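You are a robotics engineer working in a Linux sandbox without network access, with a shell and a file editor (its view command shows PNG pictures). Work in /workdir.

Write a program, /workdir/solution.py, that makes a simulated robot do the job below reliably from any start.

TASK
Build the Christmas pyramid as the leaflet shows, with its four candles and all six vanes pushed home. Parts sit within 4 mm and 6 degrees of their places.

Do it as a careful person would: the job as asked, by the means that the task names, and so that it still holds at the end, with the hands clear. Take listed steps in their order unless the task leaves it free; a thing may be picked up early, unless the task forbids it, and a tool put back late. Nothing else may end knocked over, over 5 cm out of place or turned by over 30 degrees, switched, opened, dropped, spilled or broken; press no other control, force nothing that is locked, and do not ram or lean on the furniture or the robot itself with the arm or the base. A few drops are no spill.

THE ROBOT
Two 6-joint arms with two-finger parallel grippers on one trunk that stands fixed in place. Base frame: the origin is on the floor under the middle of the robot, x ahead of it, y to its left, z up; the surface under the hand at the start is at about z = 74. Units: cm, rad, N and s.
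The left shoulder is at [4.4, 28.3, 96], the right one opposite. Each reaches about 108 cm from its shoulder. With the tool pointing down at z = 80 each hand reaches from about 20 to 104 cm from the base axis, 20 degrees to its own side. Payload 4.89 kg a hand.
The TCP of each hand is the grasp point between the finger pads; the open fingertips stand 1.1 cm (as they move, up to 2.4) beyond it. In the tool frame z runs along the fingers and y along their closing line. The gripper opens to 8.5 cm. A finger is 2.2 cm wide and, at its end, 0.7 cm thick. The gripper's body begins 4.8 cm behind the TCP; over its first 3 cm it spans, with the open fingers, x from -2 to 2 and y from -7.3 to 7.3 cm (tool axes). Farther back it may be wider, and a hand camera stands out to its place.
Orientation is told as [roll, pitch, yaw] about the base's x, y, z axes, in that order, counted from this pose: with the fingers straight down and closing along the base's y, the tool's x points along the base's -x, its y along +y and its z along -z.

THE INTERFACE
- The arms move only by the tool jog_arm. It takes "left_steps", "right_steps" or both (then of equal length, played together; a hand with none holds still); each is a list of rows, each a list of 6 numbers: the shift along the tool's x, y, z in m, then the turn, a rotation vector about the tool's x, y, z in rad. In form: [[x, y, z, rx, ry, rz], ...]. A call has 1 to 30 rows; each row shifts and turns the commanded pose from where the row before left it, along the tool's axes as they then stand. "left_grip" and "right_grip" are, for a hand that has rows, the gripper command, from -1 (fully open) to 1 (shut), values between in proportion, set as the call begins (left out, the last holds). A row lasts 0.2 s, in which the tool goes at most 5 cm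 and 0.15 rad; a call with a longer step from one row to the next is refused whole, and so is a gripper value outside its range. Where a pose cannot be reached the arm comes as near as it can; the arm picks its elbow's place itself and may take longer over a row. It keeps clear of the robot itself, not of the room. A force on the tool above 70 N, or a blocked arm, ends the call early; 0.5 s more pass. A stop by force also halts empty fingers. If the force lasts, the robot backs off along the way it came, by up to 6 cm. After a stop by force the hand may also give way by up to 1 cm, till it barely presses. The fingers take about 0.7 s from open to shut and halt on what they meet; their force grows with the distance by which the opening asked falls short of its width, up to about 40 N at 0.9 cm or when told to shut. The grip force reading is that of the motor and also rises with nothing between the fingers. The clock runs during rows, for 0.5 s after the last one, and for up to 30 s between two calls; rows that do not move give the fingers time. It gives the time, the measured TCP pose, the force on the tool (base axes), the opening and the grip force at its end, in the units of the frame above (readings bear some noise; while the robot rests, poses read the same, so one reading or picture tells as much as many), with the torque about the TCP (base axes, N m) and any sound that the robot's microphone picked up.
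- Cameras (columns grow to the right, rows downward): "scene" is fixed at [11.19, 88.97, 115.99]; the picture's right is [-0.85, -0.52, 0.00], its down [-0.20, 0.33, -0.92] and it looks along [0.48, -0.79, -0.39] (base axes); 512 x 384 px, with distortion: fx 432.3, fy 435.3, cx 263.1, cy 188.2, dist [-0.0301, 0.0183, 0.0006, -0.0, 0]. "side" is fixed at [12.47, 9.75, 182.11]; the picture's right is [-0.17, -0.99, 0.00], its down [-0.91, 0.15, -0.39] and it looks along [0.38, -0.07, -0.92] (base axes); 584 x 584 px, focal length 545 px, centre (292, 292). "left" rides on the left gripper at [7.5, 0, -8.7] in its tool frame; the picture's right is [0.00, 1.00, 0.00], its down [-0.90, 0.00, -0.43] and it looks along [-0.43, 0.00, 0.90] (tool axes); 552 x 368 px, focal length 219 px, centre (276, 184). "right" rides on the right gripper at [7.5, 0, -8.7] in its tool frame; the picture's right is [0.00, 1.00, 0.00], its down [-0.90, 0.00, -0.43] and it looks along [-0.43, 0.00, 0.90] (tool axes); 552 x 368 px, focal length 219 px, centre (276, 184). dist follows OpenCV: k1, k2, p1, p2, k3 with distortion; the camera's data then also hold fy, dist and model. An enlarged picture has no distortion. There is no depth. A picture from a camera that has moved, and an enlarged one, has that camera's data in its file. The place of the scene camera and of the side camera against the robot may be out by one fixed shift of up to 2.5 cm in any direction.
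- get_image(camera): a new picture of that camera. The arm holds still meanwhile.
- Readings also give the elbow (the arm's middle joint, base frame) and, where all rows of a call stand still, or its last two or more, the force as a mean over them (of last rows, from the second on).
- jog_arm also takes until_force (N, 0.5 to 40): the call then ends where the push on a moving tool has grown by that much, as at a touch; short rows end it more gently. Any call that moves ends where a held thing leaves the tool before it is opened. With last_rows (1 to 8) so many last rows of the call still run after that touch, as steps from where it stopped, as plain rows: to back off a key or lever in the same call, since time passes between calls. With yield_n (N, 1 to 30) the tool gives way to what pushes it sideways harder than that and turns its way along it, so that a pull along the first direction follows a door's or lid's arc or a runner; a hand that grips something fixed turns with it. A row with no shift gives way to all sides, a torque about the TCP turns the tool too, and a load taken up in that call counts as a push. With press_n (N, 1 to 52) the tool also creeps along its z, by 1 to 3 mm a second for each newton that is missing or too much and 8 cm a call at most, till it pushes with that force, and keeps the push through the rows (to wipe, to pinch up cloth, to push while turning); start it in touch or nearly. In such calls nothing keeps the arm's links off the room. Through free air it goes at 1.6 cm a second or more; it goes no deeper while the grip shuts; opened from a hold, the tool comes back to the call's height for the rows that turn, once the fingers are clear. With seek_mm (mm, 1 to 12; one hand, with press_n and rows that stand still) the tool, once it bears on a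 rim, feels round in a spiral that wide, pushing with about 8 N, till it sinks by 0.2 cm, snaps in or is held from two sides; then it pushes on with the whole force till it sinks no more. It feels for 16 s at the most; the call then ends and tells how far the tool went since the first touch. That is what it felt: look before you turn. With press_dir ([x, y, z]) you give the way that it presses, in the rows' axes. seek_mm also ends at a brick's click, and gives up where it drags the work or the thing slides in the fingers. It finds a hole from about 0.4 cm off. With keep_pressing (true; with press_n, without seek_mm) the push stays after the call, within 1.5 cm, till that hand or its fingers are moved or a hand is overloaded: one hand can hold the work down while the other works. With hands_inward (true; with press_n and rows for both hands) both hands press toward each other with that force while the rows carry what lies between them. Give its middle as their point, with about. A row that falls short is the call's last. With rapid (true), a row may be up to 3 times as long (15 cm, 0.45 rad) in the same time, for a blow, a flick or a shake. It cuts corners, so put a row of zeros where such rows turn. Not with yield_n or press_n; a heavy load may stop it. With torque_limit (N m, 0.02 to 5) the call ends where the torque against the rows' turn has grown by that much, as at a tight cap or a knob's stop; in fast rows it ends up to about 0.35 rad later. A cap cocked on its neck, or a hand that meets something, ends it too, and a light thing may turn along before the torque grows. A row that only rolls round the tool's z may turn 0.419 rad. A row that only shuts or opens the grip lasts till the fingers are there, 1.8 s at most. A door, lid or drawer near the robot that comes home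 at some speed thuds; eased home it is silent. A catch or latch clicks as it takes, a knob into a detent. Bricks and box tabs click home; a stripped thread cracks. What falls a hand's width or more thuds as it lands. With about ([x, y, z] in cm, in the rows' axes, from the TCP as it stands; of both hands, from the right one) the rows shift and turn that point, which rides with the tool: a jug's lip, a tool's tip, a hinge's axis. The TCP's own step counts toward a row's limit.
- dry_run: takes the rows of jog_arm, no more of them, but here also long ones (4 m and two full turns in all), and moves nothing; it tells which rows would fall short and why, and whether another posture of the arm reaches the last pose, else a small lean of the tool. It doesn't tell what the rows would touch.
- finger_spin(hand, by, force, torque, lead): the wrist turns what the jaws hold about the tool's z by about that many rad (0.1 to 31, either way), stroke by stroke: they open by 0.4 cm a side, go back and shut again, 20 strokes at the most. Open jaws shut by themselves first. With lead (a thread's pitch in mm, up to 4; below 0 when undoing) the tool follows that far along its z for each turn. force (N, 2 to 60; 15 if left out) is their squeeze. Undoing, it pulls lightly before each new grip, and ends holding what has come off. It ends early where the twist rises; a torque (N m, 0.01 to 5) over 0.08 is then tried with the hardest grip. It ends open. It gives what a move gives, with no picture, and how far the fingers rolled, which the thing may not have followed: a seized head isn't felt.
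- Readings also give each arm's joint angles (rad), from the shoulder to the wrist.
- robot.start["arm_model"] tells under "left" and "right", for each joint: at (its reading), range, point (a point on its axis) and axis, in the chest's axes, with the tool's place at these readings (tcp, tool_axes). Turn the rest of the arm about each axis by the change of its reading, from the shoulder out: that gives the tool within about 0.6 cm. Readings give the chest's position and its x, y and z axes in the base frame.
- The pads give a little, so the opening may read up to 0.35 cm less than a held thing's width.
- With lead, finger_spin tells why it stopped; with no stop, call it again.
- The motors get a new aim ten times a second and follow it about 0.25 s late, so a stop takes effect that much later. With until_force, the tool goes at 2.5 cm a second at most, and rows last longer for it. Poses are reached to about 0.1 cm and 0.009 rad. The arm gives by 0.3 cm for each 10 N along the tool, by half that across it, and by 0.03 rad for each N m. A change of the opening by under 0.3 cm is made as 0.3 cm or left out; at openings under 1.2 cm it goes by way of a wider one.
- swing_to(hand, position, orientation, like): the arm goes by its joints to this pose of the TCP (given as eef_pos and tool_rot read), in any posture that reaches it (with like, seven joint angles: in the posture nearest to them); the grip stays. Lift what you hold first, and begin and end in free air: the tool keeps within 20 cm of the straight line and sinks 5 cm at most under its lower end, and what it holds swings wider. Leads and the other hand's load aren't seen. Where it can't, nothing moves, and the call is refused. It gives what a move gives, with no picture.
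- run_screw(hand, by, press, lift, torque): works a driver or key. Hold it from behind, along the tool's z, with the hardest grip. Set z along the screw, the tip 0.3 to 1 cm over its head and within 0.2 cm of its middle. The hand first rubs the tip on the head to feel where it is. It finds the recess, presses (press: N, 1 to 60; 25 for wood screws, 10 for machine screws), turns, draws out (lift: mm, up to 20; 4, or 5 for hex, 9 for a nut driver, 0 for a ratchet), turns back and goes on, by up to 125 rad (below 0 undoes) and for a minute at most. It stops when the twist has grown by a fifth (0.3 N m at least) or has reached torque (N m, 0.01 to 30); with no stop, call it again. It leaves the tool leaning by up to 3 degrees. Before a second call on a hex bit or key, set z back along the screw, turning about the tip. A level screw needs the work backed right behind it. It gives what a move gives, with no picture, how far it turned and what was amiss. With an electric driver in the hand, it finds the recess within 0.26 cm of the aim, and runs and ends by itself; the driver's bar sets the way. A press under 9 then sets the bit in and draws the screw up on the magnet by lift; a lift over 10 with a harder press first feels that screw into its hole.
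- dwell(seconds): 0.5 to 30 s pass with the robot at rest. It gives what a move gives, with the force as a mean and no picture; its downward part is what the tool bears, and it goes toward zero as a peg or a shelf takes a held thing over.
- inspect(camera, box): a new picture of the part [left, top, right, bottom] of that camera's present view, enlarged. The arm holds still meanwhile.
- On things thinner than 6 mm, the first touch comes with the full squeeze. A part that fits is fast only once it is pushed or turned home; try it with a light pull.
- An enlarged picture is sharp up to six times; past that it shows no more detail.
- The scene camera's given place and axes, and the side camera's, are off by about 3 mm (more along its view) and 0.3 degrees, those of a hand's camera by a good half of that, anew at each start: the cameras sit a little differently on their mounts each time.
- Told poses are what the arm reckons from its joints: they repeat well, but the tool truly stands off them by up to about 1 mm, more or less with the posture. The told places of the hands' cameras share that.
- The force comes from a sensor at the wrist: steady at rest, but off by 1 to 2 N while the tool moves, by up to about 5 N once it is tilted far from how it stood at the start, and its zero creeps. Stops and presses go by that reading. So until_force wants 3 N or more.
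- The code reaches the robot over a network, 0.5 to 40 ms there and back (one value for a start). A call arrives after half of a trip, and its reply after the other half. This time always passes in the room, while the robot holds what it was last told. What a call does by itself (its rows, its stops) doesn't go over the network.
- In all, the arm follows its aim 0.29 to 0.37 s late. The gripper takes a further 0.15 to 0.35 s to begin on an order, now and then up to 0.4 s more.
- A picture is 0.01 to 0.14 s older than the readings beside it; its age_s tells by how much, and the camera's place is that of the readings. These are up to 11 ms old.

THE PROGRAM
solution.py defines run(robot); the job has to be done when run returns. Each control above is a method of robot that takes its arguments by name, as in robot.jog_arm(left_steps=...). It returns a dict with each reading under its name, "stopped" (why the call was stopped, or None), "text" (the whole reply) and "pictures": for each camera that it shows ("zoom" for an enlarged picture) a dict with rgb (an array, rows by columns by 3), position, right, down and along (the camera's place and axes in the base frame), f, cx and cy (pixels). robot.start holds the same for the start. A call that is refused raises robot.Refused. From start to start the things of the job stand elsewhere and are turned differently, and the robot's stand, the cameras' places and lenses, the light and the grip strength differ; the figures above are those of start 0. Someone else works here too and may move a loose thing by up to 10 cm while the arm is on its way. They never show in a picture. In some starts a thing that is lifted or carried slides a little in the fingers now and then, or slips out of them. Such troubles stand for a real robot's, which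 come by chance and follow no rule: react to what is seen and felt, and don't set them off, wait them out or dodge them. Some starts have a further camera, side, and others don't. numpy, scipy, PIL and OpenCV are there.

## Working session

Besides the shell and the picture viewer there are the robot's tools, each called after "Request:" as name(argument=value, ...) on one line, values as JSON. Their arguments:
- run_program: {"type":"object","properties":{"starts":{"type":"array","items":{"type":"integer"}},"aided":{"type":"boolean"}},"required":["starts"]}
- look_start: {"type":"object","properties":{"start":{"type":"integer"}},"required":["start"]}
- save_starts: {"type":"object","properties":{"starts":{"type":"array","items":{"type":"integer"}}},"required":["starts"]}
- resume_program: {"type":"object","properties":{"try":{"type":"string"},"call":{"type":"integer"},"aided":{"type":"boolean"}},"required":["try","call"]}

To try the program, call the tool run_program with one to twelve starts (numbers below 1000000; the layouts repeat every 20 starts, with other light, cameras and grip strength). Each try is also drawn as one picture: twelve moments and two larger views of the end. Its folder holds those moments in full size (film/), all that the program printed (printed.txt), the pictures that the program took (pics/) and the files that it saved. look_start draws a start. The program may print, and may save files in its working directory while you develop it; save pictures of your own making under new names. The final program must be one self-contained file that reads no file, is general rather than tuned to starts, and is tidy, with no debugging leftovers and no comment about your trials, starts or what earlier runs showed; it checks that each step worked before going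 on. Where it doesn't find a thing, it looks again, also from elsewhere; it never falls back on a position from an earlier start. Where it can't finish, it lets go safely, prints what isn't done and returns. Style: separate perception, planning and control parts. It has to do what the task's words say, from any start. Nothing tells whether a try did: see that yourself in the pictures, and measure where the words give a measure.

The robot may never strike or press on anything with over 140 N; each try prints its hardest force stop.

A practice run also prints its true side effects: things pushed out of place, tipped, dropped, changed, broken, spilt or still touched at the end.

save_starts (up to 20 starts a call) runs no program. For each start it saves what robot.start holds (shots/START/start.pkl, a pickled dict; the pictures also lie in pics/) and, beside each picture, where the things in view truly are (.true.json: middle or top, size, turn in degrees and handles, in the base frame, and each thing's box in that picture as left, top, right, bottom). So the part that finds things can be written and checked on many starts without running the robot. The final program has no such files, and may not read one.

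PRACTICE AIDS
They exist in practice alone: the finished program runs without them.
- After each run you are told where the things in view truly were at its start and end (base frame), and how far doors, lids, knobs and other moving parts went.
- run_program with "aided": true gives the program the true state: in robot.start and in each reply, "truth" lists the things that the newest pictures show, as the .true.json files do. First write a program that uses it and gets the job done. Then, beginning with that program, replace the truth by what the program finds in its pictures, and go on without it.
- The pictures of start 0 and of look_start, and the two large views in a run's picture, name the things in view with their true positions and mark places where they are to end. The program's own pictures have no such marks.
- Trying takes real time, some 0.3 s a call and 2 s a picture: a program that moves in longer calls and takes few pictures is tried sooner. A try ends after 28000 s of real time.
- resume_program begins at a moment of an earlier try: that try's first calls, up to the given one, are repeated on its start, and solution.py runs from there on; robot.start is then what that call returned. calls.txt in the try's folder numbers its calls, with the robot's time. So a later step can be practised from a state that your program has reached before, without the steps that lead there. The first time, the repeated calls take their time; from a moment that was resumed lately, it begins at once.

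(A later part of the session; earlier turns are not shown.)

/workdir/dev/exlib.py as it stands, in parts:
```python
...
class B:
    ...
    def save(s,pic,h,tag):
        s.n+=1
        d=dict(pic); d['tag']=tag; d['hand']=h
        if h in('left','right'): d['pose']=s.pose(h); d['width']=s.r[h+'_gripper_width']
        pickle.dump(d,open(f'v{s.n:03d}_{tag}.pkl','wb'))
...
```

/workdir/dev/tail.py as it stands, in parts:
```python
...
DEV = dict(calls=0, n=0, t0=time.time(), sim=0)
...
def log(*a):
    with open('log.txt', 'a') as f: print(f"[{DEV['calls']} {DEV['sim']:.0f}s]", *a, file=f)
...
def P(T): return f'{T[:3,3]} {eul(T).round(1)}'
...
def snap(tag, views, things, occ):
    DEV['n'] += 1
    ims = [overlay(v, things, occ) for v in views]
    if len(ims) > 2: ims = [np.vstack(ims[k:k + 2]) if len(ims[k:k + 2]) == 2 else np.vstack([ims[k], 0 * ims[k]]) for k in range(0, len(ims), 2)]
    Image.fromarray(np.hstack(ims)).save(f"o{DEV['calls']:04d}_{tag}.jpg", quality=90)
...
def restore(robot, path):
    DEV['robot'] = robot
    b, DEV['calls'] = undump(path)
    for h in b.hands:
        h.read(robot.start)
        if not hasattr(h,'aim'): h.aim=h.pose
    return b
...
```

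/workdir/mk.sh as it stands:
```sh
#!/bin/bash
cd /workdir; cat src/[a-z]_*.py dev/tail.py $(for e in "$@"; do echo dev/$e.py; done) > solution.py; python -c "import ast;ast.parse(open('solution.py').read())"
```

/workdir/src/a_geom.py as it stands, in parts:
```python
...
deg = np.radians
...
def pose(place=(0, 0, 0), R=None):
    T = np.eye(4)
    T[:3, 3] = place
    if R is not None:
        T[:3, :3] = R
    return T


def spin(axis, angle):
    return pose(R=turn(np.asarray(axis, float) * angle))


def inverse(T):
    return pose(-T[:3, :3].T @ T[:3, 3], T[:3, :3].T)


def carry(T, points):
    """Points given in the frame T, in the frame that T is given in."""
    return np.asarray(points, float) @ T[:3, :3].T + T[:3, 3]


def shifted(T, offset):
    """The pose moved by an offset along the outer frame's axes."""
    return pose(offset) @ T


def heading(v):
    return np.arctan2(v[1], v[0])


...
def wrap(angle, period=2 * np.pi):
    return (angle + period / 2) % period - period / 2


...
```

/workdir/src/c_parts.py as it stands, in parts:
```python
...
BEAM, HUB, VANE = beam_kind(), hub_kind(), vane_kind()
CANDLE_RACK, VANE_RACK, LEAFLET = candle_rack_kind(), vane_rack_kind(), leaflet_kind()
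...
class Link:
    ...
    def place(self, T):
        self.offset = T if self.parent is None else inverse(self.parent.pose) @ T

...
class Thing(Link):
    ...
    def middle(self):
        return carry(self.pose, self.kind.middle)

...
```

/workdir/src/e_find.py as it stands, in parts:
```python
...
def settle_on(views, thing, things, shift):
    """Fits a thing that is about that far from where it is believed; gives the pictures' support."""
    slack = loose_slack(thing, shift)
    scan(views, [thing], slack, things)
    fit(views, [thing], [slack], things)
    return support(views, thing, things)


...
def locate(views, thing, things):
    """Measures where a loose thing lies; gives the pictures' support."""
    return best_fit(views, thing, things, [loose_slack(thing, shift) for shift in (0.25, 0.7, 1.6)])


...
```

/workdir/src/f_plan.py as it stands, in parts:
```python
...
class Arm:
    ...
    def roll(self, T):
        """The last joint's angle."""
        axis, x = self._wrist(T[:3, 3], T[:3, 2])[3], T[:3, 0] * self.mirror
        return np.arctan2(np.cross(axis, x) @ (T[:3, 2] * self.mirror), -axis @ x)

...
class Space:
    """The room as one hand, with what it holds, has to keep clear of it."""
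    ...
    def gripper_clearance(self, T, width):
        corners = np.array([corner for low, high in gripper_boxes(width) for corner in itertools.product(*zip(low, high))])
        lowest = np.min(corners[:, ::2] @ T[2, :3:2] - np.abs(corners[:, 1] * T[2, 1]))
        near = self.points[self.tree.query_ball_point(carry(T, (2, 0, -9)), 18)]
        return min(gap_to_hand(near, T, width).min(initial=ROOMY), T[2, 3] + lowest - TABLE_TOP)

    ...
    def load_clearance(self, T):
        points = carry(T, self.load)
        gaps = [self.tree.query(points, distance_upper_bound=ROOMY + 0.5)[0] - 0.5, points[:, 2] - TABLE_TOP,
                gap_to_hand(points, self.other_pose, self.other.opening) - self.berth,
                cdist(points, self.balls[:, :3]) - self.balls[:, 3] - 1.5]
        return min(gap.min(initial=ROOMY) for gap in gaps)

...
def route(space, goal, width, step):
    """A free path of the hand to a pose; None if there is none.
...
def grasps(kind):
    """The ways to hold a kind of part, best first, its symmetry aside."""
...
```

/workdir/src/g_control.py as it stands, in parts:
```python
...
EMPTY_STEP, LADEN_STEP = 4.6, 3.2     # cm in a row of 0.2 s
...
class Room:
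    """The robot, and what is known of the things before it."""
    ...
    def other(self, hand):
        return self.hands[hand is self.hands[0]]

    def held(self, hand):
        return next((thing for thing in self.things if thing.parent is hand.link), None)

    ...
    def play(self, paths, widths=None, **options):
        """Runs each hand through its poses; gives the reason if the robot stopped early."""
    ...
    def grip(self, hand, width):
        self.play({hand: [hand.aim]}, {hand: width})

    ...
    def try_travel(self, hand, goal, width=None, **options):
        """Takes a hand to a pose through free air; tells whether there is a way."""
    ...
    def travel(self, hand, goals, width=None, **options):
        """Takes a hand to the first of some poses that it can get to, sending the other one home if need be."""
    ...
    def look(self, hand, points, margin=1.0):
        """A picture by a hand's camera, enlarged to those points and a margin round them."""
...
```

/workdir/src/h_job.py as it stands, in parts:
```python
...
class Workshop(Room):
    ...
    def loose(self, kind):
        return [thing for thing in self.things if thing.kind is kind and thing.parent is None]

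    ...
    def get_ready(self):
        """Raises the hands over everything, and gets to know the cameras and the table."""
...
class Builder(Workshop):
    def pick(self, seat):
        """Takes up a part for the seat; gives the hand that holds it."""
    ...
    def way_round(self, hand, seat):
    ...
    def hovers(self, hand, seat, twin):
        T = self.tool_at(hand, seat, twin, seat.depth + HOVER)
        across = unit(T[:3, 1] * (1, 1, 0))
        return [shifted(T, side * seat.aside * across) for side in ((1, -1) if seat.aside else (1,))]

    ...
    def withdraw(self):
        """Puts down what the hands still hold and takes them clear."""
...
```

Request:
run_program(starts=[0,1])

```text
start 0: the program ran to its end; ended at 1886 s after 737 calls; force stops 0; side effects: py rail tipped; picture: runs/020_start0/film.png
truly, at the start (base frame, cm): pyramid base middle [47.8, -2.6, 75.7], turned -86.0 degrees; pyramid turntable middle [66.8, 38.4, 82.2], turned 115.0 degrees; turned pillar middle [60.8, 22.9, 81.3], turned -179.0 degrees; turned pillar middle [61.0, 16.4, 81.3], turned -179.0 degrees; thin candle middle [47.5, 34.6, 78.3], turned -179.0 degrees; thin candle middle [47.7, 28.4, 78.3], turned -179.0 degrees; thin candle middle [47.8, 22.2, 78.3], turned -179.0 degrees; thin candle middle [48.0, 16.0, 78.3], turned -179.0 degrees; cross beam middle [43.1, 47.1, 74.6], turned 3.0 degrees; rotor hub middle [37.4, -30.7, 77.5], turned 148.0 degrees; rotor vane middle [44.9, -26.4, 78.0], turned 104.0 degrees; rotor vane middle [51.9, -24.6, 78.0], turned 104.0 degrees; rotor vane middle [58.9, -22.9, 78.0], turned 104.0 degrees; rotor vane middle [47.8, -38.0, 78.0], turned -76.0 degrees; rotor vane middle [54.8, -36.3, 78.0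], turned -76.0 degrees; rotor vane middle [61.8, -34.6, 78.0], turned -76.0 degrees
truly, at the end (base frame, cm): pyramid base middle [47.7, -2.5, 75.7], turned -86.0 degrees; pyramid turntable middle [47.1, -2.3, 84.3], turned 71.0 degrees; turned pillar middle [46.7, 5.1, 82.6], turned 176.0 degrees; turned pillar middle [47.9, -9.9, 82.6], turned 132.0 degrees; thin candle middle [40.5, 2.9, 79.5], turned 146.0 degrees; thin candle middle [54.0, 4.0, 79.5], turned 135.0 degrees; thin candle middle [41.4, -9.0, 79.5], turned -137.0 degrees; thin candle middle [54.5, -7.9, 79.6], turned 21.0 degrees; cross beam middle [46.8, -2.3, 88.1], turned -86.0 degrees; rotor hub middle [46.3, -2.1, 92.9], turned 127.0 degrees; rotor vane middle [48.0, 11.1, 76.6], turned -48.0 degrees; rotor vane middle [39.4, -3.1, 93.2], turned -172.0 degrees; rotor vane middle [63.4, 0.3, 78.0], turned 66.0 degrees; rotor vane middle [54.7, -12.2, 90.1], turned -80.0 degrees; rotor vane middle [54.4, -17.6, 75.2], turned 142.0 degrees; rotor vane middle [60.8, -15.7, 74.7], turned -105.0 degrees
Setback: the vane slipped out of the fingers.
Setback: there is no beam that a hand can take to its place.
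Setback: there is no beam that a hand can take to its place.
Setback: there is no beam that a hand can take to its place.
Setback: there is no beam that a hand can take to its place.
Setback: there is no beam that a hand can take to its place.
Setback: there is no beam that a hand can take to its place.
Setback: there is no beam that a hand can take to its place.
Setback: there is no beam that a hand can take to its place.
Setback: there is no beam that a hand can take to its place.
Setback: there is no beam that a hand can take to its place.
Setback: there is no beam that a hand can take to its place.
Setback: there is no beam that a hand can take to its place.
Not done: still to go in: beam, hub, vane, vane, vane, vane, vane, vane.

start 1: the program ran to its end; ended at 1511 s after 668 calls; force stops 0; side effects: py rail was pushed out of place; picture: runs/020_start1/film.png
truly, at the start (base frame, cm): pyramid base middle [55.1, -1.3, 75.7], turned -81.0 degrees; pyramid turntable middle [35.8, 24.8, 82.4], turned -12.0 degrees; turned pillar middle [59.4, 24.0, 81.3], turned -180.0 degrees; turned pillar middle [59.5, 17.5, 81.3], turned -180.0 degrees; thin candle middle [46.4, 35.9, 78.3], turned -180.0 degrees; thin candle middle [46.4, 29.7, 78.3], turned -180.0 degrees; thin candle middle [46.5, 23.5, 78.3], turned -180.0 degrees; thin candle middle [46.5, 17.3, 78.3], turned -180.0 degrees; cross beam middle [50.7, 45.3, 74.6], turned 175.0 degrees; rotor hub middle [38.1, -44.0, 76.7], turned 37.0 degrees; rotor vane middle [53.1, -23.3, 78.0], turned 92.0 degrees; rotor vane middle [60.3, -23.1, 78.0], turned 92.0 degrees; rotor vane middle [67.5, -22.9, 78.0], turned 92.0 degrees; rotor vane middle [53.5, -35.3, 78.0], turned -88.0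 degrees; rotor vane middle [60.7, -35.1, 78.0], turned -88.0 degrees; rotor vane middle [67.9, -34.9, 78.0], turned -88.0 degrees
truly, at the end (base frame, cm): pyramid base middle [53.7, 3.6, 75.7], turned -100.0 degrees; pyramid turntable middle [53.7, 3.6, 84.2], turned -48.0 degrees; turned pillar middle [55.0, 11.0, 82.5], turned 153.0 degrees; turned pillar middle [52.4, -3.8, 82.5], turned 125.0 degrees; thin candle middle [48.0, 10.6, 79.5], turned 121.0 degrees; thin candle middle [61.4, 8.3, 79.5], turned 121.0 degrees; thin candle middle [46.0, -1.2, 79.5], turned -149.0 degrees; thin candle middle [59.4, -3.5, 79.5], turned 13.0 degrees; cross beam middle [53.7, 3.6, 88.1], turned 80.0 degrees; rotor hub middle [53.7, 3.5, 92.9], turned 79.0 degrees; rotor vane middle [52.2, -13.1, 78.1], turned 115.0 degrees; rotor vane middle [59.5, -11.0, 78.0], turned 110.0 degrees; rotor vane middle [35.2, -32.0, 74.7], turned 166.0 degrees; rotor vane middle [52.5, -3.0, 93.6], turned -99.0 degrees; rotor vane middle [63.5, -22.4, 78.0], turned -73.0 degrees; rotor vane middle [70.2, -19.9, 78.0], turned -73.0 degrees
Setback: the vane slipped out of the fingers.
Setback: the other hand finds no place to look from.
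Setback: the vane slipped out of the fingers.
Setback: the left hand was held up on its way.
Setback: the left hand was held up on its way.
Setback: the other hand finds no place to look from.
Setback: the other hand finds no place to look from.
Setback: the other hand finds no place to look from.
Setback: the other hand finds no place to look from.
Setback: the vane slipped out of the fingers.
Setback: the base is not where it was.
Setback: the seat of the vane is not where it was.
Setback: the right hand was held up on its way.
Not done: still to go in: vane, vane, vane, vane, vane, vane.
```

```bash
cd /workdir; grep -v '  fit base' runs/020_start0/log.txt | cut -c1-260 | awk '/TROUBLE/{n++} n<2' | sed -n '1,8p;36,200p' | grep -v 'fit \(candle\|pillar\)'
```

```text
[22 16s] stock 8 missing [] base:[47.7 -2.6 75.7]/0.75 candle rack:[54.4 25.8 74.9]/0.91 vane rack:[ 48.9 -31.5  75.8]/0.85 leaflet:[80.1 -8.4 87.1]/0.78 turntable:[66.7 38.4 82.1]/0.9 vane:[ 54.7 -36.3  77.8]/0.95 vane:[ 61.7 -34.6  77.8]/0.93 vane:[ 47.7 -38
[22 16s] CHOOSE turntable left [66.7 38.4 82.1] grasp [ 0.   0.  15.2] [180.   0. 180.] cpu 0.11
[24 38s]   fit turntable 1 0.85 [ 0.04  0.05 -0.09] [ 0.1 -0.2 -0. ]
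[26 39s]   fit turntable 2 0.81 [ 0.   -0.    0.03] [-0.1 -0.1  0. ]
[33 56s]   fit turntable 1 0.84 [ 0.03 -0.03  0.09] [-0.3  0.2 -0. ]
[37 64s]   meas turntable sup 0.8 0.78 seat [ 0.03  0.05 -0.12] [-0.1 -0.   0. ] part [0.01 0.02 0.  ] [ 0.2 -0.5 -0. ] 
[44 77s]   insert OK [0 0 0] 1.72:0.0 0.87:-0.4 0.42:-0.6 0.42:-0.5 0.05:0.4 0.05:3.2
[48 80s]   meas turntable sup 0.74 0.79 seat [-0.07 -0.01 -0.1 ] [-0.1  0.1 -0. ] part [0.03 0.03 0.05] [ 0.1 -0.1 -0. ] SEATED
[153 273s]   meas candle sup 0.69 0.99 seat [-0.    0.01 -0.09] [ 0.1 -0.2 -0.1] part [-0.02 -0.03  0.04] [0.1 0.  3.8] SEATED
[153 273s] CHOOSE candle left [47.7 22.2 78.3] grasp [0.  0.  6.1] [180.   0. 180.] cpu 0.18
[167 298s]   meas candle sup 0.74 0.97 seat [-0.02  0.02 -0.09] [ 0.3 -0.2  0.2] part [ 0.13 -0.   -0.34] [-0.7  1.5 -0.1] 
[176 314s]   insert OK [0 0 0] 1.73:0.0 0.86:0.5 0.43:0.2 0.43:0.4 0.10:0.2 0.01:2.8 0.01:5.2 0.01:10.0
[180 318s]   meas candle sup 0.74 0.99 seat [-0.01 -0.03 -0.06] [ 0.3 -0.2 -0. ] part [-0.01  0.02  0.09] [-0.1  0.2 -4. ] SEATED
[180 318s] CHOOSE candle left [47.9 16.  78.3] grasp [0.  0.  6.1] [180.   0. 180.] cpu 0.39
[196 355s]   meas candle sup 0.62 0.99 seat [-0.    0.03 -0.08] [-0.1 -0.  -0.2] part [-0.02 -0.01  0.05] [-0.3 -0.2  0. ] 
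[205 371s]   insert OK [0 0 0] 1.70:0.0 0.89:0.0 0.47:-0.1 0.47:-0.1 0.06:0.0 0.06:2.1 0.06:6.6 0.06:11.0
[209 375s]   meas candle sup 0.62 0.98 seat [ 0.04  0.01 -0.04] [-0.1 -0.  -0. ] part [0.03 0.02 0.04] [-0.2  0.  -2.2] SEATED
[209 375s] CHOOSE beam left [43.  47.1 74.7] grasp [0.  0.  2.4] [180.   0. 180.] cpu 0.05
[212 383s]   fit beam 1 0.99 [ 0.09  0.06 -0.13] [-0.8 -0.1  0.2]
[214 385s]   fit beam 2 0.99 [ 0.01 -0.01 -0.01] [-0.2  0.1 -0.1]
[220 399s]   fit beam 1 0.93 [ 0.   -0.    0.03] [0.  0.3 0.2]
[224 408s]   meas beam sup 0.81 0.83 seat [ 0.05  0.08 -0.11] [-0.1  0.   0.1] part [-0.01  0.    0.03] [ 0.3 -0.3  0. ] 
[235 432s]   insert OK [0 0 0] 5.32:0.0 4.46:-0.4 4.06:-0.5 3.53:-0.0 2.28:0.1 1.17:-0.5 0.42:-0.3 0.09:-0.4 0.00:0.1 -0.01:4.5
[240 439s]   meas beam sup 0.78 0.9 seat [-0.01  0.   -0.08] [ 0.  -0.1  0. ] part [0.   0.05 0.03] [-0.1  0.1 -0.1] SEATED
[240 439s] CHOOSE hub right [ 37.1 -31.   78.2] grasp [0.  0.  5.9] [180.   0. 180.] cpu 0.11
[242 442s]   fit hub 1 0.85 [ 0.17  0.2  -0.78] [-0.6  0.4 -6.2]
[244 444s]   fit hub 2 0.85 [ 0.02 -0.02 -0.04] [ 0.   0.2 -0.8]
[251 460s]   fit hub 1 0.79 [-0.    0.   -0.05] [-0.3  0.4 -0.2]
[255 469s]   meas hub sup 0.89 0.83 seat [-0.02  0.07 -0.16] [-0.3 -0.2  0.1] part [0.01 0.01 0.03] [ 0.7 -0.6 -0. ] 
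[262 485s]   insert OK [0 0 0] 2.77:0.0 1.89:-0.6 1.40:-0.0 0.47:0.2 0.08:1.5 0.08:2.9
[268 488s]   meas hub sup 0.89 0.96 seat [ 0.01  0.07 -0.13] [-0.1 -0.2 -0. ] part [-0.02 -0.01  0.05] [-0.  -0.   0.2] SEATED
[268 488s] CHOOSE vane right [ 51.8 -24.7  77.9] grasp [1.35 0.   2.4 ] [180.   0.   0.] cpu 0.6
[270 495s]   fit vane 1 0.96 [-0.01 -0.1  -0.07] [ 0.8 -1.4 -0.3]
[272 496s]   fit vane 2 0.88 [ 0.01 -0.05  0.09] [-0.1  1.   0.5]
[278 510s]   fit vane 1 0.79 [-0.02  0.01 -0.07] [ 0.3  0.2 -0. ]
[281 514s]   meas vane sup 0.99 0.68 seat [-0.13  0.01 -0.06] [-0.   0.5  0. ] part [0.03 0.02 0.03] [ 0.4 -0.7  1.1] 
[289 530s]   insert OK [0 0 0] 2.32:0.0 1.55:0.4 1.03:0.0 0.36:0.4 -0.02:0.6 -0.03:0.5 -0.17:1.1
[293 533s]   meas vane sup 0.96 0.93 seat [-0.07 -0.05 -0.05] [ 0.1  1.7 -0.4] part [ 0.04 -0.02  0.01] [ 0.2  0.8 -1.4] SEATED
[293 533s] CHOOSE vane right [ 44.8 -26.4  77.9] grasp [1.35 0.   2.4 ] [180.   0.   0.] cpu 0.5
[295 540s]   fit vane 1 0.99 [ 0.05 -0.1   0.  ] [ 0.9 -0.6 -0.3]
[297 542s]   fit vane 2 0.77 [-0.01 -0.04  0.09] [0.3 0.4 0.2]
[303 558s]   [stop] stopped in row 18 (right hand): the held thing left the tool; the commanded pose is now the measured one
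[303 558s]   [snd] heard: thud, thud
[303 558s] TROUBLE the vane slipped out of the fingers 
[315 569s] stock 8 missing ['vane rack', 'vane', 'hub'] base:[47.6 -2.5 75.7]/0.63 candle rack:[54.5 25.8 74.9]/0.9 leaflet:[80.1 -8.4 87.1]/0.8 vane:[48.  11.2 76.4]/0.83 vane:[ 54.3 -17.6  74.9]/0.81 vane:[98.3 19.7 75.8]/0.46
[327 600s] stock 16 missing ['vane rack', 'vane', 'beam', 'hub'] base:[47.6 -2.5 75.7]/0.68 candle rack:[54.4 25.8 74.9]/0.87 leaflet:[80.1 -8.3 87.2]/0.76 vane:[48.  11.2 76.4]/0.82 vane:[ 54.3 -17.6  75. ]/0.78
[339 642s] stock 24 missing ['vane rack', 'vane', 'beam'] base:[47.6 -2.5 75.7]/0.65 candle rack:[54.4 25.8 74.9]/0.88 leaflet:[80.1 -8.3 87.1]/0.72 vane:[48.  11.2 76.4]/0.82 vane:[ 54.3 -17.6  75. ]/0.73 vane:[ 60.7 -15.7  74.6]/0.52 hub:[ 72.9 -20.9  76.4]/
```

```bash
cd /workdir; awk '/CHOOSE vane/{p=1} p' runs/020_start1/log.txt | cut -c1-230 | awk '/TROUBLE/{n++} n<2' | head -30
```

```text
[272 487s] CHOOSE vane right [ 53.  -23.4  78.1] grasp [1.35 0.   2.4 ] [180.   0.   0.] cpu 0.65
[274 493s]   fit vane 1 0.97 [-0.01 -0.01 -0.1 ] [ 0.3 -0.2 -0.6]
[276 495s]   fit vane 2 0.9 [ 0.01 -0.02  0.02] [-0.3  0.6  0.3]
[281 506s]   [stop] stopped in row 13 (right hand): the held thing left the tool; the commanded pose is now the measured one
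[281 506s] TROUBLE the vane slipped out of the fingers 
[293 519s] stock 8 missing [] base:[54.6 -1.3 75.7]/0.69 candle rack:[53.1 26.8 75. ]/0.92 vane rack:[ 57.3 -18.7  76. ]/0.83 leaflet:[81.8 -1.4 87.2]/0.79 vane:[ 69.8 -21.   78.2]/0.98 vane:[ 63.1 -23.   78.2]/0.95 vane:[ 56.3 -2
[293 519s] CHOOSE vane right [ 56.3 -25.2  78. ] grasp [1.35 0.   2.4 ] [180.   0.   0.] cpu 1.42
[295 538s]   fit vane 1 0.96 [ 0.02  0.08 -0.1 ] [-0.3  0.   0. ]
[297 540s]   fit vane 2 0.93 [ 0.01 -0.04  0.09] [-0.8  1.3  0.7]
[303 551s]   fit vane 1 0.76 [-0.02  0.01 -0.07] [-0.3 -0.4  0.2]
[303 551s]   fit base 1 0.81 [-0.03  0.06 -0.02] [-0.   0.  -0.2]
[307 558s]   meas vane sup 0.99 0.66 seat [-0.09  0.12 -0.09] [0.4 0.1 2.3] part [0.03 0.01 0.01] [0.3 0.6 0.7] 
[315 574s]   insert OK [0 0 0] 2.36:0.0 1.59:0.5 1.06:-0.6 0.39:0.3 0.13:0.1 0.02:0.1 -0.23:1.8
```

```bash
cd /workdir; ls runs/020_start1/ck_02*; sed -n '277,282p' runs/020_start1/calls.txt; cat > dev/v3.py <<'E'
@guarded
def run(robot):
    b = restore(robot, '/workdir/runs/020_start1/ck_0272.pkl')
    seat = next(s for s in b.seats if not s.part)
    sl = Room.slide
    def slide(self, hand, goal, step=1.0, **o):
        r = sl(self, hand, goal, step, **o); log('slide', P(hand.pose), hand.force, hand.width, DEV['last'][hand.side + '_wrist_torque']); return r
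    Room.slide = slide
    hand = b.pick(seat); part = b.held(hand)
    rack, = b.loose(VANE_RACK); log('rack', P(rack.pose), 'vane in rack', P(inverse(rack.pose) @ part.pose))
    pts = carry(part.pose, [(-4, 0, 0), (9, 0, 0), (0, 3, 0), (0, -3, 0)])
    snap('pulled', [b.look(hand, pts)], [part, rack], b.things)
    twin = b.way_round(hand, seat)
    goal = shifted(b.hovers(hand, seat, twin)[0], 5 * Z + 2 * seat.outward)
    sp = Space(b, hand); path = route(sp, goal, hand.opening, LADEN_STEP)
    if path is None:
        b.try_travel(b.other(hand), b.other(hand).home); sp = Space(b, hand); path = route(sp, goal, hand.opening, LADEN_STEP)
    for k in range(0, 10):
        st = b.play({hand: path[k:k + 1]})
        log(P(hand.pose), hand.force, hand.width, r2(sp.load_clearance(hand.pose)), r2(sp.gripper_clearance(hand.pose, 1.2)), st)
        if k in (0, 2, 5): snap('go', [b.look(hand, carry(part.pose, [(-4, 0, 0), (9, 0, 0), (0, 3, 0), (0, -3, 0)]))], [part, rack], b.things)
        if st: break
def r2(x): return round(float(x), 2)
E
./mk.sh v3
```

```text
runs/020_start1/ck_0216.pkl
runs/020_start1/ck_0244.pkl
runs/020_start1/ck_0272.pkl
runs/020_start1/ck_0293.pkl
277 496.6 s jog_arm
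278 498.9 s jog_arm
279 500.3 s jog_arm
280 502.7 s jog_arm
281 505.9 s jog_arm
282 511.3 s jog_arm
```

Request:
resume_program(try="020_start1", call=272)

```text
start 1: the program ran to its end; ended at 511 s after 22 calls; force stops 0; side effects: py vane0 is still touched; picture: runs/021_start1/film.png
truly, at the start (base frame, cm): pyramid base middle [55.1, -1.3, 75.7], turned -81.0 degrees; pyramid turntable middle [35.8, 24.8, 82.4], turned -12.0 degrees; turned pillar middle [59.4, 24.0, 81.3], turned -180.0 degrees; turned pillar middle [59.5, 17.5, 81.3], turned -180.0 degrees; thin candle middle [46.4, 35.9, 78.3], turned -180.0 degrees; thin candle middle [46.4, 29.7, 78.3], turned -180.0 degrees; thin candle middle [46.5, 23.5, 78.3], turned -180.0 degrees; thin candle middle [46.5, 17.3, 78.3], turned -180.0 degrees; cross beam middle [50.7, 45.3, 74.6], turned 175.0 degrees; rotor hub middle [38.1, -44.0, 76.7], turned 37.0 degrees; rotor vane middle [53.1, -23.3, 78.0], turned 92.0 degrees; rotor vane middle [60.3, -23.1, 78.0], turned 92.0 degrees; rotor vane middle [67.5, -22.9, 78.0], turned 92.0 degrees; rotor vane middle [53.5, -35.3, 78.0], turned -88.0 degrees; rotor vane middle [60.7, -35.1, 78.0], turned -88.0 degrees; rotor vane middle [67.9, -34.9, 78.0], turned -88.0 degrees
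truly, at the end (base frame, cm): pyramid base middle [55.1, -1.3, 75.7], turned -81.0 degrees; pyramid turntable middle [55.1, -1.3, 84.2], turned -36.0 degrees; turned pillar middle [53.9, 6.1, 82.5], turned 175.0 degrees; turned pillar middle [56.2, -8.7, 82.5], turned 144.0 degrees; thin candle middle [47.5, 3.6, 79.5], turned 135.0 degrees; thin candle middle [60.9, 5.6, 79.5], turned 143.0 degrees; thin candle middle [49.2, -8.3, 79.5], turned -129.0 degrees; thin candle middle [62.7, -6.3, 79.5], turned 21.0 degrees; cross beam middle [55.0, -1.3, 88.1], turned 99.0 degrees; rotor hub middle [55.1, -1.3, 92.9], turned 84.0 degrees; rotor vane middle [51.2, -17.7, 85.4], turned 150.0 degrees; rotor vane middle [60.3, -23.1, 78.0], turned 92.0 degrees; rotor vane middle [67.5, -22.9, 78.0], turned 92.0 degrees; rotor vane middle [53.4, -35.3, 78.0], turned -88.0 degrees; rotor vane middle [60.6, -35.1, 78.0], turned -88.0 degrees; rotor vane middle [67.8, -34.9, 78.0], turned -88.0 degrees
```

```bash
cd /workdir; d=$(ls -d runs/* | tail -1); cat $d/log.txt | cut -c1-200; python - <<E
from PIL import Image; import glob
fs=sorted(glob.glob('$d/o*.jpg'))
M=Image.new('RGB',(1104,736))
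for k,f in enumerate(fs[:4]): M.paste(Image.open(f),(552*(k%2),368*(k//2)))
M.save('/workdir/tmp/a.png')
E
```

```text
[277 496s] slide [ 53.02 -26.84  81.32] [178.7 -16.3  92. ] [-2.3 -0.1 -1.3] 2.94 [0.05, -0.36, -0.05]
[278 499s] slide [ 53.11 -26.33  79.54] [178.7 -16.3  92. ] [-1.7 -0.2 -0.2] 2.94 [0.01, -0.28, -0.01]
[280 503s] slide [ 52.99 -23.68  80.33] [178.7 -16.3  92. ] [-1.4 -0.4 -1.7] 1.21 [0.1, -0.24, -0.04]
[280 503s] rack [ 60.42  -29.127  74.114] [-0.  -0.   1.8] vane in rack [-7.199  5.059  3.534] [ -1.3 -16.3  90.2]
[282 504s] [ 52.98 -23.42  80.67] [178.3 -15.4  94.9] [-1.7  0.2 -2. ] 1.21 0.51 3.08 None
[284 504s] [ 53.02 -22.93  81.45] [176.7 -14.2 101.3] [-2.1 -0.3 -1.4] 1.21 1.2 3.36 None
[285 505s] [ 53.05 -22.4   82.2 ] [175.7 -12.7 107.5] [-2.  -0.1 -1.7] 1.21 1.94 3.32 None
[287 506s] [ 53.12 -21.98  82.95] [174.9 -11.  113.6] [-1.5 -0.2 -1.7] 1.21 2.71 3.33 None
[288 507s] [ 53.14 -21.52  83.74] [174.4  -9.5 119.7] [-2.3 -0.1 -1.7] 1.21 3.39 3.46 None
[289 508s] [ 53.13 -21.04  84.54] [174.4  -7.9 125.8] [-1.1 -0.7 -1.5] 1.21 3.34 3.72 None
[291 509s] [ 53.13 -20.52  85.23] [174.3  -6.3 132. ] [-1.4  0.2 -1.4] 1.21 3.31 3.93 None
[292 510s] [ 53.23 -19.98  86.05] [174.7  -4.9 137.9] [-2.1 -0.1 -1.4] 1.21 3.44 4.0 None
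[293 510s] [ 53.24 -19.54  86.73] [175.2  -4.  143.7] [-1.1 -0.8 -1.9] 1.21 3.64 4.0 None
[294 511s] [ 53.27 -19.11  87.55] [176.   -2.8 149.9] [-1.1 -0.4 -1.3] 1.21 4.0 4.0 None
```

View /workdir/tmp/a.png

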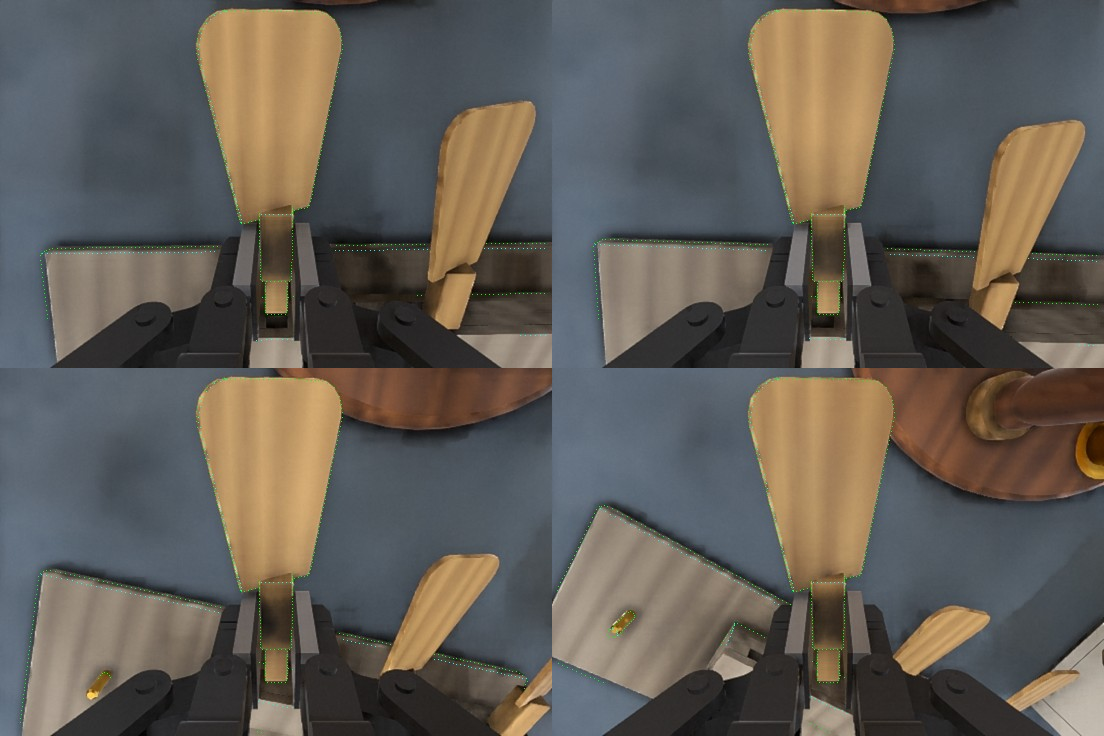

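```bash
cd /workdir; cat > dev/v4.py <<'E'
def r2(x): return round(float(x), 2)
@guarded
def run(robot):
    DEV['robot'] = robot
    b = Builder(robot); b.get_ready(); hand = b.hands[1]
    rack, = b.loose(VANE_RACK)
    res = {}
    for n, part in enumerate(sorted(b.loose(VANE), key=lambda t: (np.sign((inverse(rack.pose) @ t.pose)[1, 3]), t.middle[0]))):
        part.place(max([part.pose @ t for t in VANE.twins], key=lambda T: T[2, 2]))
        gs = {round(g.tool[2, 3], 1): g for g in grasps(VANE) if g.tool[0, 0] > 0}
        over = lambda g: part.pose @ g.tool @ pose((0, 0, -g.standoff))
        try: b.travel(hand, [over(gs[2.0]) @ pose((0, 7, -5))], 3.0)
        except Trouble: continue
        views = [b.look(hand, part.points, 2.5)]; locate(views, part, b.things)
        b.travel(hand, [over(gs[2.0])])
        for var in np.roll(list('ABCD'), n):
            g = gs[2.4 if var == 'A' else 2.0]
            v = b.look(hand, part.points, 1.5); locate(views + [v], part, b.things); locate([v], rack, b.things); views = []
            V = part.pose; rel = inverse(rack.pose) @ V
            b.slide(hand, V @ g.tool, .5, until_force=8); f0 = hand.force; b.grip(hand, 0); f1 = hand.force
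            pts = carry(V, [(-4, 0, 0), (9, 0, 0), (0, 8, 0), (0, -8, 0)])
            locate([b.look(hand, pts)], rack, b.things); R0 = rack.pose
            H = hand.aim; piv = V @ pose((-1, 0, 0))
            def at(x, pitch=0, yaw=0, up=0): return piv @ spin(Y, -deg(up)) @ pose((x, 0, 0)) @ spin(Y, -deg(pitch)) @ spin(Z, deg(yaw)) @ inverse(piv) @ H
            if var in 'AB': path = [at(x) for x in (.3, .9, 1.2, 1.5)]
            elif var == 'C': path = [at(0, up=1.3)] * 2 + [at(x, up=1.3) for x in (.3, .9, 1.2, 1.5)]
            else: path = [at(0, up=1.3)] + [at(.1 * k, 1.2 * np.sin(k * 1.3), 1.2 * np.cos(k * 1.3), 1.3) for k in range(1, 16)] + [at(1.5, up=1.3)]
            b.play({hand: path + path[-1:] * 3}); f2 = hand.force
            Rs = []
            v = b.look(hand, pts)
            best = max([(settle_on([v], t, [o for o in b.things if o is not rack and o is not part], .3), k, t) for k, t in enumerate(Thing(VANE_RACK, shifted(R0, s * V[:3, 0] * (1, 1, 0))) for s in (0, .5, 1, 1.5))])
            mv = (carry(best[2].pose, rel[:3, 3]) - carry(R0, rel[:3, 3])) @ V[:3, :3]
            log(n, var, 'pitch', r2(np.degrees(np.arcsin(V[2, 0]))), 'yaw', r2(np.degrees(wrap(heading(rel[:3, 0]) - np.pi / 2, np.pi))), 'grip F', ((f1 - f0) @ V[:3, :3]).round(1), 'pull F', ((f2 - f0) @ V[:3, :3]).round(1), 'rack followed', mv.round(2), r2(best[0]))
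            if abs(mv[0]) > .4: snap(f'{n}{var}', [v], [best[2]], [best[2]])
            b.slide(hand, H, .4); b.grip(hand, 3.0); b.slide(hand, over(gs[2.0]))
    b.withdraw()
E
./mk.sh v4
```

```text
(no output)
```

Request:
run_program(starts=[0,1])

```text
start 0: the program ran to its end; ended at 383 s after 258 calls; force stops 0; side effects: none; picture: runs/022_start0/film.png
truly, at the start (base frame, cm): pyramid base middle [47.8, -2.6, 75.7], turned -86.0 degrees; pyramid turntable middle [66.8, 38.4, 82.2], turned 115.0 degrees; turned pillar middle [60.8, 22.9, 81.3], turned -179.0 degrees; turned pillar middle [61.0, 16.4, 81.3], turned -179.0 degrees; thin candle middle [47.5, 34.6, 78.3], turned -179.0 degrees; thin candle middle [47.7, 28.4, 78.3], turned -179.0 degrees; thin candle middle [47.8, 22.2, 78.3], turned -179.0 degrees; thin candle middle [48.0, 16.0, 78.3], turned -179.0 degrees; cross beam middle [43.1, 47.1, 74.6], turned 3.0 degrees; rotor hub middle [37.4, -30.7, 77.5], turned 148.0 degrees; rotor vane middle [44.9, -26.4, 78.0], turned 104.0 degrees; rotor vane middle [51.9, -24.6, 78.0], turned 104.0 degrees; rotor vane middle [58.9, -22.9, 78.0], turned 104.0 degrees; rotor vane middle [47.8, -38.0, 78.0], turned -76.0 degrees; rotor vane middle [54.8, -36.3, 78.0], turned -76.0 degrees; rotor vane middle [61.8, -34.6, 78.0], turned -76.0 degrees
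truly, at the end (base frame, cm): pyramid base middle [47.8, -2.6, 75.7], turned -86.0 degrees; pyramid turntable middle [66.8, 38.4, 82.2], turned 115.0 degrees; turned pillar middle [60.8, 22.9, 81.3], turned -179.0 degrees; turned pillar middle [61.0, 16.4, 81.3], turned -179.0 degrees; thin candle middle [47.5, 34.6, 78.3], turned -179.0 degrees; thin candle middle [47.7, 28.4, 78.3], turned -179.0 degrees; thin candle middle [47.8, 22.2, 78.3], turned -179.0 degrees; thin candle middle [48.0, 16.0, 78.3], turned -179.0 degrees; cross beam middle [43.1, 47.1, 74.6], turned 3.0 degrees; rotor hub middle [37.1, -29.2, 77.5], turned 143.0 degrees; rotor vane middle [45.1, -25.4, 78.1], turned 100.0 degrees; rotor vane middle [52.2, -24.5, 78.1], turned 100.0 degrees; rotor vane middle [59.2, -23.0, 78.1], turned 100.0 degrees; rotor vane middle [47.2, -37.5, 78.1], turned -79.0 degrees; rotor vane middle [54.1, -36.3, 78.1], turned -82.0 degrees; rotor vane middle [61.2, -35.4, 78.1], turned -82.0 degrees

start 1: the program ran to its end; ended at 335 s after 224 calls; force stops 0; side effects: py vane2 is still touched; picture: runs/022_start1/film.png
truly, at the start (base frame, cm): pyramid base middle [55.1, -1.3, 75.7], turned -81.0 degrees; pyramid turntable middle [35.8, 24.8, 82.4], turned -12.0 degrees; turned pillar middle [59.4, 24.0, 81.3], turned -180.0 degrees; turned pillar middle [59.5, 17.5, 81.3], turned -180.0 degrees; thin candle middle [46.4, 35.9, 78.3], turned -180.0 degrees; thin candle middle [46.4, 29.7, 78.3], turned -180.0 degrees; thin candle middle [46.5, 23.5, 78.3], turned -180.0 degrees; thin candle middle [46.5, 17.3, 78.3], turned -180.0 degrees; cross beam middle [50.7, 45.3, 74.6], turned 175.0 degrees; rotor hub middle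 [38.1, -44.0, 76.7], turned 37.0 degrees; rotor vane middle [53.1, -23.3, 78.0], turned 92.0 degrees; rotor vane middle [60.3, -23.1, 78.0], turned 92.0 degrees; rotor vane middle [67.5, -22.9, 78.0], turned 92.0 degrees; rotor vane middle [53.5, -35.3, 78.0], turned -88.0 degrees; rotor vane middle [60.7, -35.1, 78.0], turned -88.0 degrees; rotor vane middle [67.9, -34.9, 78.0], turned -88.0 degrees
truly, at the end (base frame, cm): pyramid base middle [55.1, -1.3, 75.7], turned -81.0 degrees; pyramid turntable middle [35.8, 24.8, 82.4], turned -12.0 degrees; turned pillar middle [59.4, 24.0, 81.3], turned -180.0 degrees; turned pillar middle [59.5, 17.5, 81.3], turned -180.0 degrees; thin candle middle [46.4, 35.9, 78.3], turned -180.0 degrees; thin candle middle [46.4, 29.7, 78.3], turned -180.0 degrees; thin candle middle [46.5, 23.5, 78.3], turned -180.0 degrees; thin candle middle [46.5, 17.3, 78.3], turned -180.0 degrees; cross beam middle [50.7, 45.3, 74.6], turned 175.0 degrees; rotor hub middle [38.1, -44.0, 76.7], turned 37.0 degrees; rotor vane middle [53.4, -23.0, 78.1], turned 90.0 degrees; rotor vane middle [60.5, -22.9, 78.1], turned 91.0 degrees; rotor vane middle [67.9, -23.5, 78.1], turned 88.0 degrees; rotor vane middle [53.4, -35.5, 78.2], turned -88.0 degrees; rotor vane middle [60.4, -35.2, 78.1], turned -90.0 degrees; rotor vane middle [67.5, -35.4, 78.1], turned -91.0 degrees
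  s = (x.conj() * x).real
solution.py:243: RuntimeWarning: overflow encountered in square
  a = dx ** 2 + dy ** 2 - (slope * dz) ** 2
solution.py:244: RuntimeWarning: overflow encountered in multiply
  b = ex * dx + ey * dy - er * slope * dz
solution.py:245: RuntimeWarning: overflow encountered in square
  c = ex ** 2 + ey ** 2 - er ** 2
solution.py:246: RuntimeWarning: invalid value encountered in divide
  nearest = np.clip(-b / np.where(np.abs(a) < 1e-9, 1e-9, a), enter, leave)
solution.py:247: RuntimeWarning: invalid value encountered in add
  inside = np.min([(a * t + 2 * b) * t + c for t in (enter, leave, nearest)], axis=0) < 0
solution.py:652: RuntimeWarning: overflow encountered in matmul
  self.link.offset = self.start @ self.pivot @ pose(amounts[:3], turn(amounts[3:])) @ inverse(self.pivot)
solution.py:652: RuntimeWarning: invalid value encountered in matmul
  self.link.offset = self.start @ self.pivot @ pose(amounts[:3], turn(amounts[3:])) @ inverse(self.pivot)
solution.py:51: RuntimeWarning: overflow encountered in matmul
  return pose(-T[:3, :3].T @ T[:3, 3], T[:3, :3].T)
EXC ValueError('cannot convert float NaN to integer')
```

```bash
cd /workdir; cat runs/022_*/log.txt | cut -d']' -f2- | sort -k2,2 -s | cut -c1-200
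```

```text
 0 A pitch 16.52 yaw 0.17 grip F [ 0.4 -0.1 -0.2] pull F [-1.9 -0.1 -5.4] rack followed [ 1.21 -0.18 -0.26] 0.78
 1 A pitch 16.58 yaw 0.4 grip F [ 0.   0.3 -0.5] pull F [ 0.2 -0.3  0.3] rack followed [ 0.   -0.02 -0.03] 0.78
 2 A pitch 16.02 yaw 0.9 grip F [-0.2  1.3 -0.1] pull F [-0.1  0.5  0.4] rack followed [ 0.07 -0.06 -0.03] 0.76
 3 A pitch 16.75 yaw 1.67 grip F [-0.3 -0.6  0.2] pull F [-0.1 -0.4 -0.6] rack followed [ 0.76 -0.73 -0.27] 0.0
 4 A pitch 16.57 yaw -1.44 grip F [-0.  -0.5 -0.4] pull F [-0.5 -0.6 -0.7] rack followed [ 1.15  0.33 -0.59] 0.0
 5 A pitch 16.63 yaw -90.0 grip F [-0.  -0.1 -0.3] pull F [-0.5  0.1 -0.4] rack followed [ 1.38  0.01 -0.41] 0.0
 0 A pitch 16.4 yaw 0.17 grip F [-0.   0.3  0.2] pull F [-0.6  0.2 -5. ] rack followed [ 0.93 -0.25 -0.11] 0.81
 1 A pitch 16.15 yaw 0.83 grip F [-0.2  0.3  0.2] pull F [-0.5 -0.1 -0.5] rack followed [ 0.07 -0.04 -0.02] 0.74
 2 A pitch 16.18 yaw 1.21 grip F [0.1 0.8 0.2] pull F [-0.7 -0.3 -3. ] rack followed [ 0.89 -0.14 -0.13] 0.74
 3 A pitch 16.1 yaw 1.18 grip F [-0.1  1.  -0.4] pull F [-0.6 -0.5 -0.8] rack followed [ 1.23 -0.43 -0.52] 0.17
 4 A pitch 16.27 yaw 1.25 grip F [-0.   0.1 -0.1] pull F [0.2 0.6 0.3] rack followed [-0.54  0.64 -0.22] 0.2
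 0 B pitch 16.36 yaw 1.58 grip F [-0.1  0.1 -0.5] pull F [-1.6  0.8 -5. ] rack followed [ 0.89 -0.07 -0.18] 0.82
 1 B pitch 16.41 yaw 0.79 grip F [-0.1 -0.1  0.2] pull F [-0.1 -0.1 -0.3] rack followed [ 0.06 -0.01 -0.02] 0.85
 2 B pitch 16.37 yaw 1.33 grip F [ 0.2 -0.   0. ] pull F [-1.6  0.  -4. ] rack followed [ 0.84 -0.08 -0.23] 0.79
 3 B pitch 16.5 yaw 0.38 grip F [-0.5  0.2 -0.2] pull F [-0.1  0.1 -0.5] rack followed [ 0.08 -0.01 -0.02] 0.83
 4 B pitch 18.17 yaw -47.86 grip F [ 0.1 -0.8  0.8] pull F [-2.3  0.6 -3.6] rack followed [ 1.33  0.12 -0.51] 0.0
 5 B pitch 16.71 yaw -90.0 grip F [ 0.  -0.2 -0.4] pull F [-1.4  0.6 -5. ] rack followed [ 1.38  0.01 -0.41] 0.0
 0 B pitch 15.79 yaw 2.13 grip F [-0.4 -0.4  0.4] pull F [-2.6  1.5 -5. ] rack followed [ 1.25 -0.23 -0.15] 0.69
 1 B pitch 16.27 yaw 1.06 grip F [0.2 0.6 0.6] pull F [-0.1  0.6  1.2] rack followed [ 0.02 -0.01  0.01] 0.68
 2 B pitch 16.24 yaw 1.38 grip F [-0.4  0.  -0.2] pull F [-1.6  1.2 -4.4] rack followed [ 0.85 -0.04 -0.19] 0.75
 3 B pitch 16.66 yaw 0.2 grip F [0.4 0.4 0.2] pull F [-0.  -0.8 -1.1] rack followed [ 0.06 -0.01  0.01] 0.9
 4 B pitch 16.33 yaw 6.58 grip F [-0.   0.2 -0.4] pull F [ 0.  -0.6  0.1] rack followed [-193.84   20.12 -666.39] 0.0
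 0 C pitch 16.26 yaw 1.72 grip F [-0.3 -0.3 -0. ] pull F [-1.1 -1.  -4.6] rack followed [ 0.61  0.04 -0.1 ] 0.86
 1 C pitch 16.16 yaw 1.28 grip F [0.4 0.5 0.5] pull F [-0.3  0.3  0.1] rack followed [ 0.02 -0.05 -0.01] 0.74
 2 C pitch 16.55 yaw 0.26 grip F [ 0.1  0.3 -0.1] pull F [-1.8  0.1 -4.4] rack followed [ 0.61 -0.01 -0.16] 0.75
 3 C pitch 16.68 yaw 0.72 grip F [ 0.1 -0.2  0.3] pull F [-1.6  0.5 -5.3] rack followed [ 0.66 -0.06  0.03] 0.3
 4 C pitch 18.17 yaw -27.85 grip F [-0.2  0.8  1. ] pull F [-1.5  1.  -4.4] rack followed [ 1.35  0.1  -0.43] 0.0
 5 C pitch 16.13 yaw -90.0 grip F [-0.3  0.6 -0.1] pull F [-1.2  1.6 -3.6] rack followed [ 1.38  0.01 -0.4 ] 0.0
 0 C pitch 15.6 yaw 3.23 grip F [-0.5 -0.3  0.1] pull F [-2.1  0.7 -3.6] rack followed [ 0.84 -0.01 -0.16] 0.78
 1 C pitch 16.24 yaw 1.53 grip F [-0.   0.5 -0.1] pull F [-0.7 -0.3 -1. ] rack followed [ 0.11 -0.03 -0.06] 0.72
 2 C pitch 16.36 yaw 0.23 grip F [0.1 0.4 0.2] pull F [ 0.1 -0.3 -0. ] rack followed [ 0.04 -0.06 -0.03] 0.77
 3 C pitch 16.43 yaw 0.58 grip F [ 0.2  0.1 -0.2] pull F [-0.5  0.4 -1.1] rack followed [ 0.12 -0.02  0.07] 0.94
 4 C pitch 15.97 yaw 85.14 grip F [0.8 0.5 0.1] pull F [-0.8  0.1 -1.2] rack followed [-1.556e+24  1.980e+23 -5.432e+24] 0.0
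 0 D pitch 16.17 yaw 2.4 grip F [-0.3  0.5  0.1] pull F [-0.5  0.2 -0.2] rack followed [0.04 0.   0.02] 0.89
 1 D pitch 16.61 yaw 0.25 grip F [-0.6 -0.1 -0.1] pull F [-0.6  0.2 -1.3] rack followed [ 0.07 -0.05 -0.  ] 0.76
 2 D pitch 16.16 yaw 0.34 grip F [ 0.  -0.1 -0.2] pull F [-0.9 -0.2  1.5] rack followed [-0.   -0.02 -0.05] 0.74
 3 D pitch 16.88 yaw 1.16 grip F [-0.1 -0.2  0. ] pull F [-1.8  0.6 -4.9] rack followed [ 0.69 -0.15 -0.17] 0.0
 4 D pitch 16.74 yaw -27.85 grip F [ 0.1  0.6 -0.1] pull F [-0.3 -0.1 -0.7] rack followed [ 1.38  0.   -0.41] 0.0
 5 D pitch 16.74 yaw -27.85 grip F [-0.4 -0.1  0.2] pull F [-0.7 -0.4 -1. ] rack followed [ 1.38  0.01 -0.41] 0.0
 0 D pitch 15.69 yaw 3.92 grip F [-0.7  0.5  0.3] pull F [-1.2 -0.2 -0.4] rack followed [0.03 0.03 0.03] 0.73
 1 D pitch 16.26 yaw 0.25 grip F [-0.2  0.1  0.3] pull F [-0.8 -0.1 -0.6] rack followed [ 0.   -0.03 -0.  ] 0.67
 2 D pitch 16.21 yaw 0.53 grip F [-0.1  0.1 -0.1] pull F [0.1 2.3 1.3] rack followed [ 0.02 -0.05 -0.02] 0.79
 3 D pitch 16.36 yaw 0.76 grip F [-0.2  0.2  0.1] pull F [-0.4  0.6  0. ] rack followed [ 0.26 -0.03  0.19] 0.7
 4 D pitch 16.2 yaw 85.14 grip F [-0.2  0.1  0.3] pull F [ 0.1  0.9 -0.9] rack followed [ 1.418e+171 -1.840e+170  4.877e+171] 0.0
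 EXC ValueError('cannot convert float NaN to integer') [('run', 1969), ('locate', 968), ('best_fit', 958), ('fit', 668), ('outlines', 638), ('<genexpr>', 636), ('__init__', 617), ('contour', 217)]
```

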